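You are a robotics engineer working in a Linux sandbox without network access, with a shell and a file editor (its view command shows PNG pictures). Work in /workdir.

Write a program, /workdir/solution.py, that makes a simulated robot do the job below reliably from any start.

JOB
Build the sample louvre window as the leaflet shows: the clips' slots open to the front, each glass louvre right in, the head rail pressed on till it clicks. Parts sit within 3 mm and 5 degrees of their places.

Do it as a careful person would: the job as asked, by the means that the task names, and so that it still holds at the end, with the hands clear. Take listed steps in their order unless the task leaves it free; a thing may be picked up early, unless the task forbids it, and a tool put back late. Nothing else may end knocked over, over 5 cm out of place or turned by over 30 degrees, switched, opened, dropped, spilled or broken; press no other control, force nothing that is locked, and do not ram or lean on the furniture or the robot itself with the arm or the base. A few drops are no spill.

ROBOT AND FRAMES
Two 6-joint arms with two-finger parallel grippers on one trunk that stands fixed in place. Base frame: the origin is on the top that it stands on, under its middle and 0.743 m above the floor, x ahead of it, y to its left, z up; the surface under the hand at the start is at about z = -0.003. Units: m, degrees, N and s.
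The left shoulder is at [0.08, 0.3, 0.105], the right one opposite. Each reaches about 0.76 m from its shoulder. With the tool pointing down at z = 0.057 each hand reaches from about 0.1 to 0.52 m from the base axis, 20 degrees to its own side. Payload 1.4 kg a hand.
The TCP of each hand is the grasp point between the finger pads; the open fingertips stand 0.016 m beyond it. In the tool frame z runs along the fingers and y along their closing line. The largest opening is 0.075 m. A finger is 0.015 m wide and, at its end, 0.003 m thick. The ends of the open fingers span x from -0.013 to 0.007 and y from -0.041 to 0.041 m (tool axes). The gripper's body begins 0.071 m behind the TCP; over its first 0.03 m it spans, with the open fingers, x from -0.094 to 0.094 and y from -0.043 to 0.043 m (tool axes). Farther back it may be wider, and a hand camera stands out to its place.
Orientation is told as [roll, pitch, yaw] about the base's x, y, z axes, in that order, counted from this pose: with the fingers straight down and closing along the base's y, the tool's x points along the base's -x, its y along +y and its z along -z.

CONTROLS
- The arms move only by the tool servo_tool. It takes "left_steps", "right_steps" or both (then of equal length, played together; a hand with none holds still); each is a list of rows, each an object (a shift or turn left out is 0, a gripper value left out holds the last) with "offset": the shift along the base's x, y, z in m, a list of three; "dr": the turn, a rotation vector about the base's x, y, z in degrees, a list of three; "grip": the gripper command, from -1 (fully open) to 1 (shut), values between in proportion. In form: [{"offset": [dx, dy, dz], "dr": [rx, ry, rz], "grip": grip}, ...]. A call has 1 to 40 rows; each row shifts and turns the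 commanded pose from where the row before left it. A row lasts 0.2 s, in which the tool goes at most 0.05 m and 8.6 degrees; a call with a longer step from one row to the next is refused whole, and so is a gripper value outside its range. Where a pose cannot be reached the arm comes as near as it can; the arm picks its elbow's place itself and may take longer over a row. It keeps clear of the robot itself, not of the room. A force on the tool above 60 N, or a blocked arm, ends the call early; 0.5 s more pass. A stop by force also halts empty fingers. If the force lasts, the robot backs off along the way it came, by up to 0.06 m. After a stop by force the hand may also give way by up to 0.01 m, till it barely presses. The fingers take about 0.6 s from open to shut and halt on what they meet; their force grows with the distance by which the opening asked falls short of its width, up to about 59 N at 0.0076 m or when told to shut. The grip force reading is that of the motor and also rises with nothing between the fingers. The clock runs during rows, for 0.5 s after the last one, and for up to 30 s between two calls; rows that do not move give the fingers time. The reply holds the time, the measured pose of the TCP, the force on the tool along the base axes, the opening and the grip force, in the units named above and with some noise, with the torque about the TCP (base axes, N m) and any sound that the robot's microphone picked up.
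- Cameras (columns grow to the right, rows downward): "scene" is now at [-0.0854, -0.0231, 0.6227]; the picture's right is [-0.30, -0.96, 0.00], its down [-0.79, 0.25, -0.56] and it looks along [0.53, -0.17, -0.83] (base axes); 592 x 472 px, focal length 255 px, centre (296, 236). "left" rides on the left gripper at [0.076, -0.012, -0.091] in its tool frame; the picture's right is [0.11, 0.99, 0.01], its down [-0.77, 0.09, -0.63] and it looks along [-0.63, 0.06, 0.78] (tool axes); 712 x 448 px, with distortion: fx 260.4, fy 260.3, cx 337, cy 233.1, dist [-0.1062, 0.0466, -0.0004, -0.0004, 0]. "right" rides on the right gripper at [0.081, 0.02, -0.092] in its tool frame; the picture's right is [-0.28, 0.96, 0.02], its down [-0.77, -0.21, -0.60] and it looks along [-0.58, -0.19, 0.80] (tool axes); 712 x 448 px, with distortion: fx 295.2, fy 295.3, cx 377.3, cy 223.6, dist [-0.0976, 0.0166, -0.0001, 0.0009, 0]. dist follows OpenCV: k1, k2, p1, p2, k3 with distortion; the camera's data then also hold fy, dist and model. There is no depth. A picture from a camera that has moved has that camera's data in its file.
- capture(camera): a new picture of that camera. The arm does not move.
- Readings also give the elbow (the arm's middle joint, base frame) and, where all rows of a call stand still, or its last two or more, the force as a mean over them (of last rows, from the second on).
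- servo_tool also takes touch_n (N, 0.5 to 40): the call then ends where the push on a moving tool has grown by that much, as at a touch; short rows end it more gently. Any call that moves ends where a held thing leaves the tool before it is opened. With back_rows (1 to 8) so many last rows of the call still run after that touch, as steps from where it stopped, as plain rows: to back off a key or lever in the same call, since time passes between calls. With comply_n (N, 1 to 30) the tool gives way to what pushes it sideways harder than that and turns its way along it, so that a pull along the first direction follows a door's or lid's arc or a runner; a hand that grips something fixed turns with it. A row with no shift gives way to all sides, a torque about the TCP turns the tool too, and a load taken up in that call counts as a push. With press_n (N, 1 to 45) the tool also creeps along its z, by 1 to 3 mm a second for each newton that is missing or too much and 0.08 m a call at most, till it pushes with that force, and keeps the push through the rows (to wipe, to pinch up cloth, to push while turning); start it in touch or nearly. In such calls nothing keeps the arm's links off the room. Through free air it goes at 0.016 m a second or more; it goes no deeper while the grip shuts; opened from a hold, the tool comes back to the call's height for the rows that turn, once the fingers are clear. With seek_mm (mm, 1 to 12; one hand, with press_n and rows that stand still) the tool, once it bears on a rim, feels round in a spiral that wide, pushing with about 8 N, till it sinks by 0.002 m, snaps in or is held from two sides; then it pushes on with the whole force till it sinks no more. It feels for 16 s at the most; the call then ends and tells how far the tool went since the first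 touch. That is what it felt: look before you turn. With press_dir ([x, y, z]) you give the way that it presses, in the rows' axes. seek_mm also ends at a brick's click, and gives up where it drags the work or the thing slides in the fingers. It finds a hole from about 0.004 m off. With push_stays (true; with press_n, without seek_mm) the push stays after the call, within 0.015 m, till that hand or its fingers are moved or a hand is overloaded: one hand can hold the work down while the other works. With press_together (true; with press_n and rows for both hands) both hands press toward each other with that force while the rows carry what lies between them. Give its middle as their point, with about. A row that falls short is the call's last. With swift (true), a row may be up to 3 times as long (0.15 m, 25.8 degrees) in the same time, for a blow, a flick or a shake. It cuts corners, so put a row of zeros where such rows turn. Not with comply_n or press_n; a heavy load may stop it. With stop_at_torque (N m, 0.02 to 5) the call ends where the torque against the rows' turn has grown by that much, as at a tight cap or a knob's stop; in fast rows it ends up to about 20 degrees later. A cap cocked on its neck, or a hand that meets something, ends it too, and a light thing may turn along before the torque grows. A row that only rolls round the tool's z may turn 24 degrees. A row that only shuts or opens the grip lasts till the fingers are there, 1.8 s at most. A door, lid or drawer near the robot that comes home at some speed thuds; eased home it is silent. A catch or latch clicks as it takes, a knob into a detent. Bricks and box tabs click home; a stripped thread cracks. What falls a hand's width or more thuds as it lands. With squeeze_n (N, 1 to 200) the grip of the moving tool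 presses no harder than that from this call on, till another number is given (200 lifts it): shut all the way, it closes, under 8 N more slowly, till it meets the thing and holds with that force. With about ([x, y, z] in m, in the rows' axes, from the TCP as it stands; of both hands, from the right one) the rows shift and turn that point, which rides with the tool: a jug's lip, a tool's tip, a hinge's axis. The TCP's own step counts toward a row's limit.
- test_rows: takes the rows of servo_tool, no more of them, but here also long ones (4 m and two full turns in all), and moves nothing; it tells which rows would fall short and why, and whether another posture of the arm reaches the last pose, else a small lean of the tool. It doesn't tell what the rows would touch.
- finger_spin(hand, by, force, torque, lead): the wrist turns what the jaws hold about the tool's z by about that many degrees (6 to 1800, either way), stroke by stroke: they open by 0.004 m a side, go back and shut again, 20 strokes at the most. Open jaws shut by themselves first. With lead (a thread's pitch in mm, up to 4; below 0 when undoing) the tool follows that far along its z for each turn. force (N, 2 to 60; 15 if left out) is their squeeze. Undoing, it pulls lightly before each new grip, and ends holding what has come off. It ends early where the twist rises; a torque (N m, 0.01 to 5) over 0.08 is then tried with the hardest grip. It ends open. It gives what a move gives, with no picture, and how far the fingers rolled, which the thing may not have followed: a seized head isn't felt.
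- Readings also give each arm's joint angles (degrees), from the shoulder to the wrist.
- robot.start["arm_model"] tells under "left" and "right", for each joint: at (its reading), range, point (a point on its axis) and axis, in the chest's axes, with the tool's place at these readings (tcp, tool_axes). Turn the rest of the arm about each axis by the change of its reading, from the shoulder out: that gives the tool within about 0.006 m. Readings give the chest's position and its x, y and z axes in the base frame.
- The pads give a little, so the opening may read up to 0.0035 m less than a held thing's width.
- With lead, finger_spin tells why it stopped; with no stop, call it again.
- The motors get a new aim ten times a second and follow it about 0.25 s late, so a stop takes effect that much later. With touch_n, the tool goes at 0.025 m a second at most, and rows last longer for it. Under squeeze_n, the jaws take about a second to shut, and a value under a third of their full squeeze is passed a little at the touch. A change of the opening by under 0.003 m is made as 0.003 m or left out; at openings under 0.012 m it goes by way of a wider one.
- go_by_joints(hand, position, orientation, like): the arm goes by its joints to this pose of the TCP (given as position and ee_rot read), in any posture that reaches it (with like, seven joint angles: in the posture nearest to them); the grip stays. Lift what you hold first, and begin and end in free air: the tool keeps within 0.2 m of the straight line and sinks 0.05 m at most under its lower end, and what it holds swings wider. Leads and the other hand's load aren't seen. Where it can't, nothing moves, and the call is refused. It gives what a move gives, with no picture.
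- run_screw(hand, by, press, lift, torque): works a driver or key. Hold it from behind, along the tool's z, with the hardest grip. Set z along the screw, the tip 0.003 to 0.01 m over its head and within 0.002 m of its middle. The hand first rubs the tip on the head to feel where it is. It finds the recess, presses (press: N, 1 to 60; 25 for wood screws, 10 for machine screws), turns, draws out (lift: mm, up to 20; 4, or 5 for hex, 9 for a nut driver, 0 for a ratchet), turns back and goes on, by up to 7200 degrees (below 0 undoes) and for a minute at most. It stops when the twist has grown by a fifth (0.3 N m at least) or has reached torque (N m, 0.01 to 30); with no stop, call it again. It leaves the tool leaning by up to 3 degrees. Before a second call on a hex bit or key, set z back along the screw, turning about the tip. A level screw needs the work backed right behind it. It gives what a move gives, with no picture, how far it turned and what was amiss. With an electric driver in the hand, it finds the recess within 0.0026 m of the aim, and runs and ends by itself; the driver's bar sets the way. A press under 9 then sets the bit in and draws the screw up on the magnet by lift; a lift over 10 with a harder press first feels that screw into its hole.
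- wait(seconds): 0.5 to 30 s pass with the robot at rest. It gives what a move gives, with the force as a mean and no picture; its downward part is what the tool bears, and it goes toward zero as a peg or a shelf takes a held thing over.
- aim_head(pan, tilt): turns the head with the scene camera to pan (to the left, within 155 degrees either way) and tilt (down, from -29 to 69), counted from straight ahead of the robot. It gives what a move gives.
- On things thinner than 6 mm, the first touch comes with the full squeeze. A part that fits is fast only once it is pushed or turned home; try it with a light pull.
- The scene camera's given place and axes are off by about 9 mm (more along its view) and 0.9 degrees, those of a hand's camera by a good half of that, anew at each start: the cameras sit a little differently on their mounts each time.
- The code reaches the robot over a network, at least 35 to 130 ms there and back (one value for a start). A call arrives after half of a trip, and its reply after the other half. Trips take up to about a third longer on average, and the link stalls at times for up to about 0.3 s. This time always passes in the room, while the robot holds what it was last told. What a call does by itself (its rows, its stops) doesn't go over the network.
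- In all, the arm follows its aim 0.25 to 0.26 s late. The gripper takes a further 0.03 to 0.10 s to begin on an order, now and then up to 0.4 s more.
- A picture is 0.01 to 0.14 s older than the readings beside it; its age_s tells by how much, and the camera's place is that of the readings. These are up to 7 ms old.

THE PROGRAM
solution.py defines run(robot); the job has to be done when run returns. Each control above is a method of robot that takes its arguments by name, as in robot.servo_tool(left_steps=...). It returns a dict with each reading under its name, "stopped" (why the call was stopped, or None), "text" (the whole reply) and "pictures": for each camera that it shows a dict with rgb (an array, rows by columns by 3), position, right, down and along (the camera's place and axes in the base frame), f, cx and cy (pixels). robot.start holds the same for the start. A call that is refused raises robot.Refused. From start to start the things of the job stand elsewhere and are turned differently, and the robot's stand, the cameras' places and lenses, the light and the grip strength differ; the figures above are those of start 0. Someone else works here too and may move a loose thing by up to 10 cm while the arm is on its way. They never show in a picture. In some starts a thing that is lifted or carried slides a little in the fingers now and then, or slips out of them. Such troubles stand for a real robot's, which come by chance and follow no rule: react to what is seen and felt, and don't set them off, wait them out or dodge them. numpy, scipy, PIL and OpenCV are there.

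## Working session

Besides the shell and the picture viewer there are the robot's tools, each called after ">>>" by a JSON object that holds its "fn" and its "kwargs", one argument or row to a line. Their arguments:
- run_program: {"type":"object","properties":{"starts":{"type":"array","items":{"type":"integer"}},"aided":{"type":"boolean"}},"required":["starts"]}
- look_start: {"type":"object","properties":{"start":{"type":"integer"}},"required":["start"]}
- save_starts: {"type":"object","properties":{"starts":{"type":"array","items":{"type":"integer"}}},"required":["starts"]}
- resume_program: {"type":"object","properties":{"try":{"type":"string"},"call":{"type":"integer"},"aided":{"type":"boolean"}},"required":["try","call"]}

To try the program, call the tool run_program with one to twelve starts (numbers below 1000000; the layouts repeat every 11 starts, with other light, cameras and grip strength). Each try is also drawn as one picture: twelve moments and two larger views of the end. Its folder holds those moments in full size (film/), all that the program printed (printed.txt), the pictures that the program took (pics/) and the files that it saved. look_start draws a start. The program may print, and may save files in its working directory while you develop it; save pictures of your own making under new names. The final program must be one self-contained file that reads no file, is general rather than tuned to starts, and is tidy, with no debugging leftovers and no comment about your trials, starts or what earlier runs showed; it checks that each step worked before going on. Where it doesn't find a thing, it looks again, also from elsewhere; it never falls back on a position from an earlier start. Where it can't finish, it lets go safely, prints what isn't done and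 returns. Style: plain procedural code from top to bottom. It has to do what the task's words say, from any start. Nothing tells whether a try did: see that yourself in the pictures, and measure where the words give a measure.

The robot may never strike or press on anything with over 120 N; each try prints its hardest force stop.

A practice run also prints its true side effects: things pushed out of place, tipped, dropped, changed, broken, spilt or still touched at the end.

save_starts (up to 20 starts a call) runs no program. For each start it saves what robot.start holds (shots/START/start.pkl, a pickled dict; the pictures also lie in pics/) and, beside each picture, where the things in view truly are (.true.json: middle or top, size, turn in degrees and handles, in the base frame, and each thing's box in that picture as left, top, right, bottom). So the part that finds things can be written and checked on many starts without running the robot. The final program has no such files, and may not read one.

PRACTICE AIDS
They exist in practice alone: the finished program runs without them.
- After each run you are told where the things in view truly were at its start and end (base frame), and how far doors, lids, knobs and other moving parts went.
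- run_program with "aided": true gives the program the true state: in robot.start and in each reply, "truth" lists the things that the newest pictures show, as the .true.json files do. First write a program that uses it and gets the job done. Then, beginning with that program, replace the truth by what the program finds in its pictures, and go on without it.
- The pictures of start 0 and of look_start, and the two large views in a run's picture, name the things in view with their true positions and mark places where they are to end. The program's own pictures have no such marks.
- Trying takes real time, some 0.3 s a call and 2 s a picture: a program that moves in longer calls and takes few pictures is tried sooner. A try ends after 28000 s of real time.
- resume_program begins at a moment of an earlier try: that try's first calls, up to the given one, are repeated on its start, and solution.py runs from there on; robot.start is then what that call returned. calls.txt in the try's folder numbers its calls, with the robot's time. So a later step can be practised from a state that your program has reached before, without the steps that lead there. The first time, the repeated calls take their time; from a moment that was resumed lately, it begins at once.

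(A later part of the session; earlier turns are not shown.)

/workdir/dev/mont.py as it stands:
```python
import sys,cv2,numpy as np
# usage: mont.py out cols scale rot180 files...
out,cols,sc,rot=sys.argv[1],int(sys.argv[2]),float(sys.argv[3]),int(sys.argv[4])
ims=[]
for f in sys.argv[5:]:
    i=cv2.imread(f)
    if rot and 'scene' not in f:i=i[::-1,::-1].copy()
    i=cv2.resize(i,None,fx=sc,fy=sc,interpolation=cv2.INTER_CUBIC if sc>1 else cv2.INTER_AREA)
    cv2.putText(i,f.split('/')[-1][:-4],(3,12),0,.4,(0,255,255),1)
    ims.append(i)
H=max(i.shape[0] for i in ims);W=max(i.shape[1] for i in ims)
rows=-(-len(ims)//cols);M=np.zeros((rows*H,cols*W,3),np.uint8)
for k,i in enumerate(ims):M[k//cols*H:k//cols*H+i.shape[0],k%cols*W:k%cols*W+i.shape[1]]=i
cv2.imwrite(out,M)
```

View /workdir/runs/060_start73/film.png

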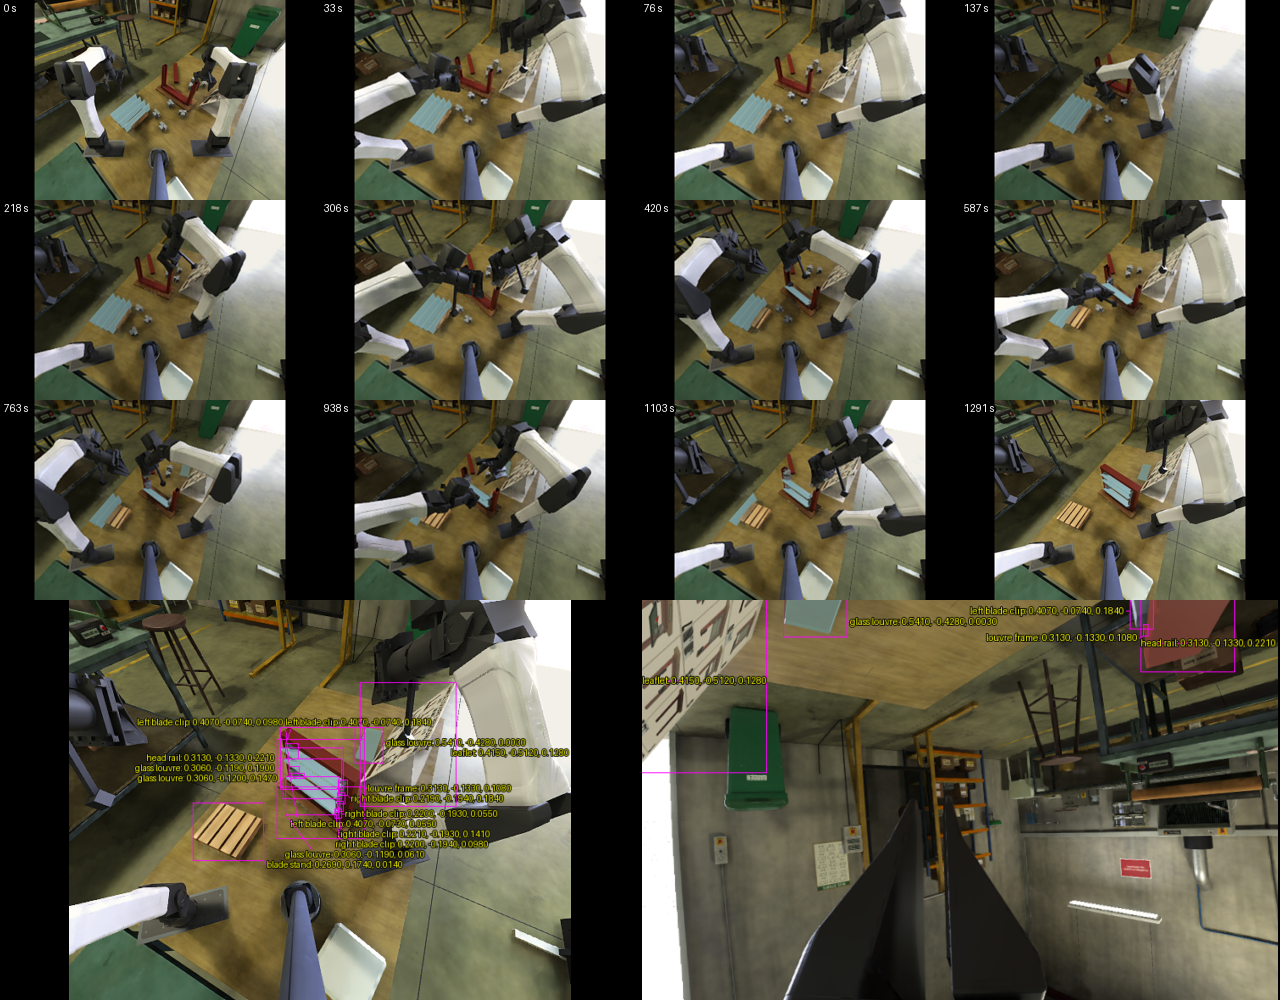

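```bash
cd /workdir && P=runs/060_start73/pics; python dev/mont.py dev/a.png 4 0.48 1 $(for i in 306 309 315 320 323 328 331 334 342 346 349 356 359 364 367 378; do ls $P/${i}_*.png; done)
```

```text
(no output)
```

View /workdir/dev/a.png

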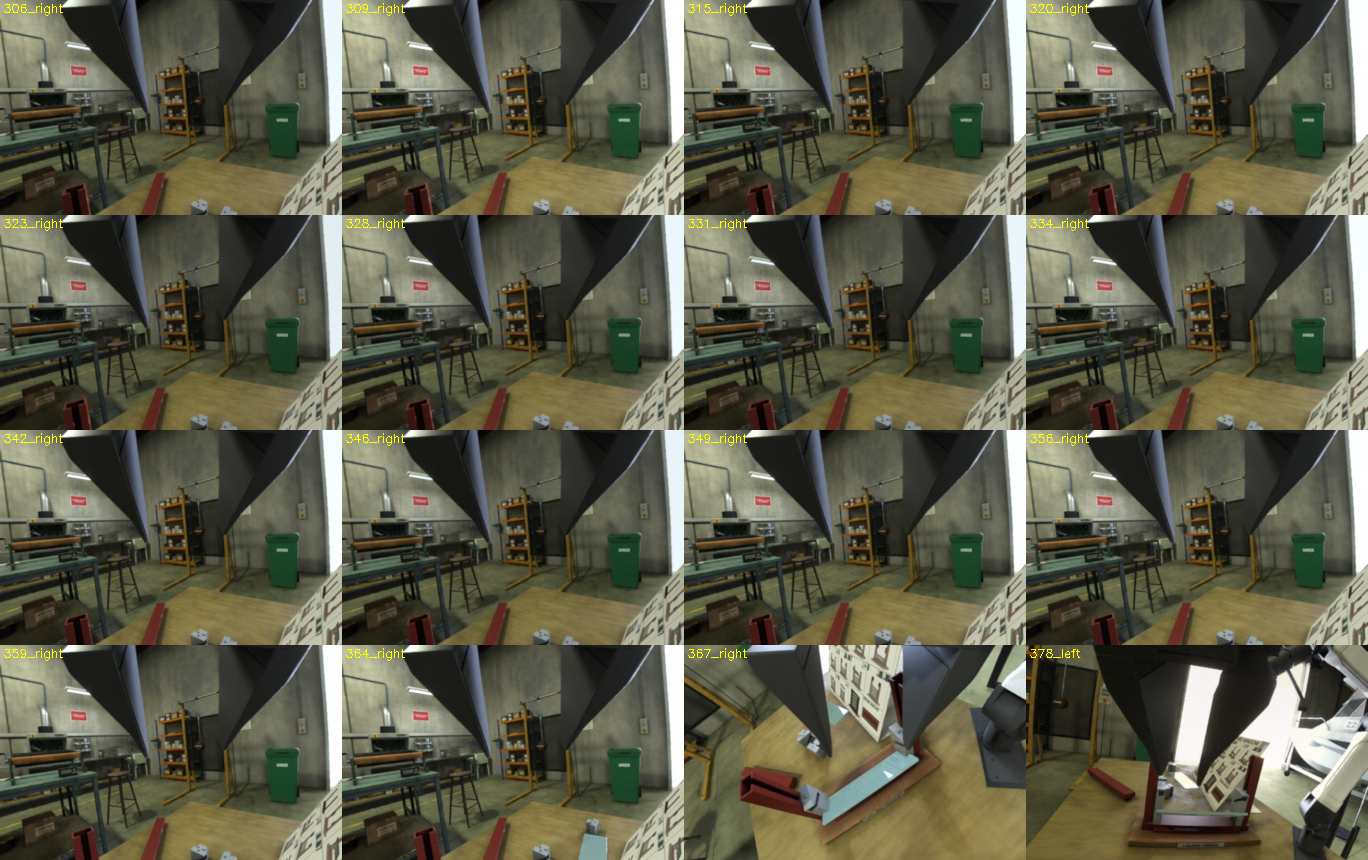

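```bash
cd /workdir && cat src/g.py && wc -l src/*.py && ls runs | tail -20
```

```text
# ------------------------------------------------------------------ building

NUDGE = np.array([3, 3, 0.3, 0.6, 0.1, 1])
SEATED = np.array([0.5, 0.5, 0.7, 1, 0.5, 0.7])


def watch(arm, point, side, whim=5):
    """Takes that hand to where it sees a point of the frame from one of the frame's sides."""
    at = place(W.frame)
    shots = (look(arm, apply(at, np.multiply(point, size())), distance, at[:3, :3] @ side, cone, W.frame, whim)
             for distance, cone in ((245, 35), (290, 50)))
    return next(filter(None, shots), None)


def measure(part):
    """Sees with both hands where the frame and the held part are. False if one of them is gone."""
    arm, frame_seen, part_seen = part.on, [], []
    for each in (arm, other_arm(arm)):
        shot = take(each)
        frame_seen.append(observe(shot, W.frame, NUDGE))
        part_seen.append(observe(shot, part, SLIP))
    return holds(arm, part) and any(part_seen) and part_seen[1] is not False and any(frame_seen)


def offset(part, at):
    """Shift and turn of a part against a pose in the frame, in that pose's axes."""
    return minus(inv(place(W.frame) @ at) @ place(part), np.eye(4))


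def proud(part, at):
    """How far the worse end of a part stands out beyond a pose in the frame."""
    miss = offset(part, at)
    note("proud", part.kind.name, miss)  # dev
    return miss[2] + np.radians(abs(miss[4])) * part.kind.corners[-1, 0] if norm(miss[:2]) < 7 else np.inf


def holding_at(part, at):
    """The tool pose that brings a held part to this pose in the frame."""
    return carrying(part.on, place(W.frame) @ at)


def ways_round(part):
    """The turns after which a part is the same as before."""
    return pose(turn=[0 * Z, 180 * Z, 180 * X, 180 * Y][:4 if part.kind is LOUVRE else 2 if part is W.rail else 1])


def face_outward(part, seat):
    """Of the ways round that a held part fits its seat, takes the easiest one for the arm."""
    ways = part.pose @ ways_round(part)
    part.pose = ways[leeway(solve(part.on, place(W.frame) @ seat @ inv(ways))).argmax()]


def lead_in(part, ways, inside, *view):
    """Tries ways of poses in the frame, the first three by sight and the rest by feel, till a part is inside."""
    arm, name = part.on, part.kind.name
    if not travel(arm, solve(arm, holding_at(part, ways[0][0]))):
        raise Trouble("the " + name + " did not get to the frame")
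    arm.bound = solve(arm, holding_at(part, inside @ pose(-50 * Z)))
    watch(other_arm(arm), *view) or rest(other_arm(arm))
    arm.bound = None
    for far, near, nearest, *by_feel in ways:
        for at, tolerance in ((near, 3), (nearest, 1.3)):
            if not measure(part):
                raise Trouble("the " + name + " or the frame is out of place")
            glide(arm, holding_at(part, at), step=5)
            settle(arm, holding_at(part, at), tolerance, 2)
        note("nearest", offset(part, nearest))  # dev
        glide(arm, *holding_at(part, np.repeat(by_feel, 4, 0)), step=2)
        if measure(part) and proud(part, inside) < 0:
            return
        if not holds(arm, part):
            set_opening(arm, opening_for(part, inv(part.pose)))
        glide(arm, pose(20 * (place(W.frame) @ inside)[:3, 2]) @ tool(arm), holding_at(part, far), step=4)
        settle(arm, holding_at(part, far), 3, 1)
    raise Trouble("the " + name + " does not go in")


def confirm(arm, part, side):
    """Sees with that hand, if need be from several places, that a part sits in its seat."""
    shot = take(arm)
    for attempt in range(7):
        if shot and observe(shot, W.frame, NUDGE) and observe(shot, part, 3 * SEATED):
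            miss = offset(part, part.pose)
            note("seated", part.kind.name, miss)  # dev
            if abs(miss[2]) < 3 and norm(miss[:2]) < 6 and norm(miss[3:]) < 5:  # sideways, the seat holds it
                rest(W.left)
                return
            put(part, W.frame, place(W.frame) @ part.pose, SEATED)
        rest(other_arm(arm))
        if attempt == 2:
            search(W.frame)
        shot = watch(arm, np.minimum(part.pose[:3, 3] / size(), 150), side, 200)
    search(part)
    raise Trouble("the " + part.kind.name + " did not stay in its seat")


def lower(clip, height):
    """Takes a clip down its channel as far as the hand has room, easing off wherever it sticks."""
    arm, heights, stuck = clip.on, range(JAMB_TOP - 18, height, -4), 0
    # Drawn a little toward the shoulder, the clip comes free as the wrist yields, instead of wedging.
    down = holding_at(clip, pose(1.5 * X) @ np.array([clip_at(clip.kind, h) for h in heights]))
    down = down[:max(3, np.cumprod(clearance(arm, solve(arm, down), 60, [clip]) > 4).sum())]
    done = 0
    while done < len(down) and stuck < 3:
        steps = down[done:done + 4]
        glide(arm, *steps, step=5)
        lag = minus(tool(arm), steps[-1])[2]
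        note("lower", done, minus(tool(arm), steps[-1]))  # dev
        done += len(steps)
        if lag > 5:
            done, stuck = max(0, done - 1 - int(lag / 4)), stuck + 1
            glide(arm, *(down[done] @ spin(Y, [0, 2, -2, 0])), step=2)
    return down[0]


def fit_clip(kind, level):
    """Dips a corner of the clip's foot into the channel, slides it to the walls, stands it up and lowers it."""
    turn_frame()
    arm, height, clip = W.right, SILL_TOP + level * CLIP_HEIGHT, fetch(spare(kind))

    def at(lean, gap, rise, pull=0):
        # Under a downward push the soft wrist yields outward, away from the near jamb's back wall.
        return pose(X * (pull if kind is RIGHT_CLIP else 0.4 * gap)) @ leaning(kind, lean, gap, rise)

    ways = [[at(0.7, 2, 25), at(1, gap, 9), at(1, gap, 5), at(1, gap, -3), at(1, gap, -10, 2),
             at(1, -1.5, -10, 5), at(0, -1.5, -11, 5), at(0, 0, -16)] for gap in (1.7, 2.5, 1, 2)]
    lead_in(clip, ways, clip_at(kind, JAMB_TOP - 6), (kind.side * CLIP_X, 0, 170), (0, -1, 0.5))
    top = lower(clip, height)
    set_opening(arm, 44 * size() + 15)
    put(clip, W.frame, place(W.frame) @ clip_at(kind, height), SEATED)
    glide(arm, top, before(arm, pose(Z * 19) @ top, 30), step=15)
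    confirm(W.left, clip, (-0.4 * kind.side, -1, 0.6))


def fit_louvre(level):
    """Leads one corner of a louvre into the mouth of its slot, then the other, and pushes it right in."""
    turn_frame()
    arm, louvre, corner = W.left, take_louvre(), np.array([97.7, 0, -35]) * size()
    height = SILL_TOP + level * CLIP_HEIGHT
    seat = scaled(spin(X, 90 - SLOT_SLOPE, (0, 13.9, height + 5.7)) @ pose(Z * 35))
    face_outward(louvre, seat)

    def at(out, lead=0, gap=0, up=0, twist=0):
        turn = np.degrees(np.array([0, lead, -twist]) / (2 * corner[0]))
        return seat @ pose(corner + (-gap, up, out * size()), turn) @ pose(-corner)

    ways = [[at(out, 14, gap, up) for out in (78, 62, 57, 44)]
            + [at(44, 14, gap, 4), at(37, 16, gap, 3), at(37, 16, -2, 0, -2.5), at(37, 7, -2, 0, -2.5),
               at(37, 7, -2, 0, 2.5), at(32, 0, -1, 0, 1.5)]
            for gap, up in ((2.5, -2.5), (3.5, -3.5), (2.5, -1.5), (4, -2.5))]
    lead_in(louvre, ways, at(39), (0, -35, height + 26), (0, -0.2, 1))
    for beyond in (4, 9, 15):
        glide(arm, holding_at(louvre, at(-beyond)), step=3)
        if not measure(louvre) or proud(louvre, seat) < 1.5:
            break
    if holds(arm, louvre) and proud(louvre, seat) > 2.5:
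        glide(arm, holding_at(louvre, at(78)), step=4)
        raise Trouble("the louvre does not go right in")
    home = tool(arm)
    put(louvre, W.frame, place(W.frame) @ seat, SEATED)
    glide(arm, home)
    set_opening(arm, 26)
    glide(arm, home @ pose(-55 * Z), step=12)
    confirm(W.right, louvre, (0, -0.3, 1))


def clicked():
    return "snap" in W.heard or "click" in W.heard


def press(arm, at, point, force):
    """Presses down with a point of the tool, ever harder till the rail clicks or that force is reached."""
    q = solve(arm, at)
    way = q - np.outer(np.arange(0, force + 5, 4), give(arm, q, point))
    for i in range(1, len(way)):
        if clicked() or arm.force[2] > force or not follow(arm, way[[i]], still=2):
            break
    note("pressed", 4 * i, arm.force, minus(tool(arm), at))  # dev
    follow(arm, way[i - 1::-1])


def fit_rail():
    """Dips the back edges of the rail's plugs into the jambs, slides them to the wall and pushes them in."""
    turn_frame()
    arm, rail, seat = W.right, take_rail(), scaled(spin(Z, 180, Z * JAMB_TOP))
    face_outward(rail, seat)
    W.heard = ""

    def at(lean, x, gap, rise, dip=0):
        edge = np.array([0, -11.5, -10]) * size()
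        return seat @ pose((x, edge[1] + gap, rise), (9 * lean, dip, 0)) @ pose(-edge)

    ways = [[at(0.7, 0, gap, 22), at(1, x, gap, 8), at(1, x, gap, 4), at(1, x, gap, -3), at(1, x, gap, -8, 1),
             at(1, x, -4, -8, 1), at(0, x, -3, -10, 1), at(0, -1, -1, -15, 2.5)]
            for x, gap in ((-0.7, 1.5), (-2, 2.5), (0.5, 0.5), (-3, 1.5))]
    lead_in(rail, ways, seat @ pose(Z * 8.5 * size()), (0, 0, 170), (0, -1, 0.3))
    press(arm, tool(arm), 10 * Z, 10)
    home = tool(arm)
    put(rail, W.frame, place(W.frame) @ seat @ pose(Z * (0 if clicked() else 1.5)), SEATED)
    glide(arm, home)
    set_opening(arm, 58)
    glide(arm, before(arm, home, 22), before(arm, home), step=12)
    confirm(W.left, rail, (0, -1, 0.3))


def press_rail_home():
    """Till the rail clicks, presses on its middle and its ends with the fingers as upright as they go."""
    arm = W.right
    for x in (0, 70, -50, 0):
        poses = place(W.frame) @ scaled(spin(Z, 180, (x, 0, JAMB_TOP + 17))) @ spin(Y, np.arange(170, 140, -2))
        poses = poses @ pose(-16 * Z)
        target = poses[np.minimum(leeway(solve(arm, poses)), 5).argmax()]
        if not clicked() and travel(arm, solve(arm, before(arm, target))):
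            if observe(take(arm), W.rail, SEATED) is False:
                raise Trouble("the frame is out of place")
            set_opening(arm, 12)
            glide(arm, pose(Z * 6) @ target, step=8)
            settle(arm, pose(Z * 6) @ target, 2, 2)
            press(arm, target, 16 * Z, 52)
            glide(arm, pose(Z * 6) @ target, before(arm, target), step=12)
    if not clicked():
        raise Trouble("the head rail does not click")
    put(W.rail, W.frame, place(W.frame) @ scaled(spin(Z, 180, Z * JAMB_TOP)), SEATED)
    confirm(W.left, W.rail, (0, -1, 0.3))


# ------------------------------------------------------------------ the job


def put_away(arm):
    """Sets down what a hand holds: where it was taken, or else on a free place. False if there is none."""
    thing = held(arm)
    places = list(place(thing.home[0]) @ thing.home[1] @ ways_round(thing))
    if thing.kind is not LOUVRE:
        places += [pose(np.r_[spot - places[0][:2, 3], 0]) @ places[0] for spot in free_spots(thing, ())]
    for at in [pose(Z * lift) @ at for lift in (0, 4, 8) for at in places]:
        if ease(arm, thing, at, (inv(place(thing)) @ tool(arm))[None])[0] > 0:
            set_down(arm, at)
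            return True
    return False


def recover():
    """After a step has failed: finds what has fallen and the frame, and frees the hands for a new try."""
    for arm in W.arms:
        send(arm, [], still=3)
        if held(arm):
            observe(take(arm), held(arm), 3 * SLIP)
    search(W.frame)
    while W.fallen:
        search(W.fallen.pop())
    for arm in W.arms:
        if held(arm) and held(arm).kind is not LOUVRE:
            put_away(arm)
        rest(arm)


def persist(step, *arguments):
    for attempt in range(5):
        try:
            if attempt:
                recover()
            return step(*arguments)
        except Trouble as trouble:
            if attempt == 4:
                raise
            print("Trying again:", trouble)


def clear_hands():
    """Sets down whatever the hands still hold and takes them away from the work."""
    for arm in W.arms:
        try:
            if held(arm) and not put_away(arm):
                print("Still in the %s hand, for want of a safe place: a %s." % (arm.name, held(arm).kind.name))
            rest(arm)
        except (Trouble, Lost, W.robot.Refused) as trouble:
            print("While clearing the %s hand: %s." % (arm.name, trouble))


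def run(robot):
    begin(robot)
    try:
        survey()
        checkpoint("survey")  # dev
        persist(turn_frame)  # dev
        checkpoint("frame")  # dev
        for level in range(4):
            for kind in (LEFT_CLIP, RIGHT_CLIP):
                persist(fit_clip, kind, level)
                checkpoint(kind.name[0].upper() + str(level))  # dev
            persist(fit_louvre, level)
            checkpoint("G" + str(level))  # dev
        persist(fit_rail)
        persist(press_rail_home)
        print("The window is built.")
    except (Trouble, Lost, robot.Refused) as trouble:
        missing = [t.kind.name for t in spare(LEFT_CLIP, RIGHT_CLIP, LOUVRE, RAIL)]
        print("The window is not finished: %s. Parts found but not fitted: %s." % (trouble, missing))
    clear_hands()
  190 src/a.py
  205 src/b.py
  290 src/c.py
  219 src/d.py
  347 src/e.py
  529 src/f.py
  302 src/g.py
 2082 total
056_start55
057_start58
058_start58
059_start61
059_start62
059_start63
059_start64
059_start65
059_start66
060_start67
060_start68
060_start69
060_start70
060_start71
060_start72
060_start73
060_start74
060_start75
060_start76
060_start78
```

```bash
cd /workdir && cat runs/060_start74/printed.txt; tail -70 runs/060_start74/calls.txt | cut -c1-200; ls runs/060_start74 runs/060_start74/pics | tail -70
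```

```text
The window is not finished: the head rail is not to be found. Parts found but not fitted: ['head rail'].
547 1031.8 s capture
548 1032.0 s capture
549 1039.8 s servo_tool
550 1039.8 s capture
551 1047.8 s servo_tool
552 1047.8 s capture
553 1054.6 s servo_tool
554 1054.7 s capture
555 1060.3 s servo_tool
556 1060.4 s capture
557 1063.8 s servo_tool
558 1066.5 s servo_tool
559 1066.6 s capture
560 1071.3 s servo_tool
561 1071.4 s capture
562 1078.0 s servo_tool
563 1078.1 s capture
564 1081.0 s servo_tool
565 1081.0 s capture
566 1085.5 s servo_tool
567 1085.5 s capture
568 1090.6 s servo_tool
569 1090.7 s capture
570 1097.5 s servo_tool
571 1097.5 s capture
572 1104.9 s servo_tool
573 1105.0 s capture
574 1110.0 s servo_tool
575 1110.1 s capture
576 1117.2 s servo_tool
577 1117.3 s capture
578 1123.4 s servo_tool
579 1123.5 s capture
580 1132.2 s servo_tool
581 1132.3 s capture
582 1138.0 s servo_tool
583 1138.1 s capture
584 1144.0 s servo_tool
585 1144.0 s capture
586 1149.3 s servo_tool
587 1149.4 s capture
588 1158.0 s servo_tool
589 1158.1 s capture
590 1165.7 s servo_tool
591 1165.8 s capture
592 1176.4 s servo_tool
593 1178.4 s servo_tool
594 1178.5 s capture
595 1182.4 s servo_tool
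596 1182.4 s capture
597 1189.2 s servo_tool
598 1189.3 s capture
599 1192.7 s servo_tool
600 1192.8 s capture
601 1201.7 s servo_tool
602 1201.8 s capture
603 1209.8 s servo_tool
604 1209.9 s capture
605 1215.2 s servo_tool
606 1215.3 s capture
607 1222.1 s servo_tool
608 1222.2 s capture
609 1230.0 s servo_tool
610 1230.0 s capture
611 1233.8 s servo_tool
612 1233.9 s capture
613 1236.7 s servo_tool
614 1236.7 s capture
615 1241.6 s servo_tool
616 1246.2 s servo_tool
593_right.json
593_right.png
599_left.json
599_left.png
600_right.json
600_right.png
603_right.json
603_right.png
605_right.json
605_right.png
607_right.json
607_right.png
609_right.json
609_right.png
612_scene.json
612_scene.png
614_right.json
614_right.png
616_right.json
616_right.png
618_right.json
618_right.png
620_right.json
620_right.png
622_right.json
622_right.png
624_right.json
624_right.png
626_right.json
626_right.png
628_right.json
628_right.png
630_right.json
630_right.png
633_right.json
633_right.png
635_right.json
635_right.png
637_right.json
637_right.png
639_left.json
639_left.png
641_right.json
641_right.png
643_right.json
643_right.png
645_right.json
645_right.png
648_right.json
648_right.png
650_left.json
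650_left.png
653_right.json
653_right.png
655_right.json
655_right.png
657_right.json
657_right.png
659_right.json
659_right.png
661_right.json
661_right.png
663_right.json
663_right.png
665_right.json
665_right.png
667_right.json
667_right.png
669_left.json
669_left.png
```

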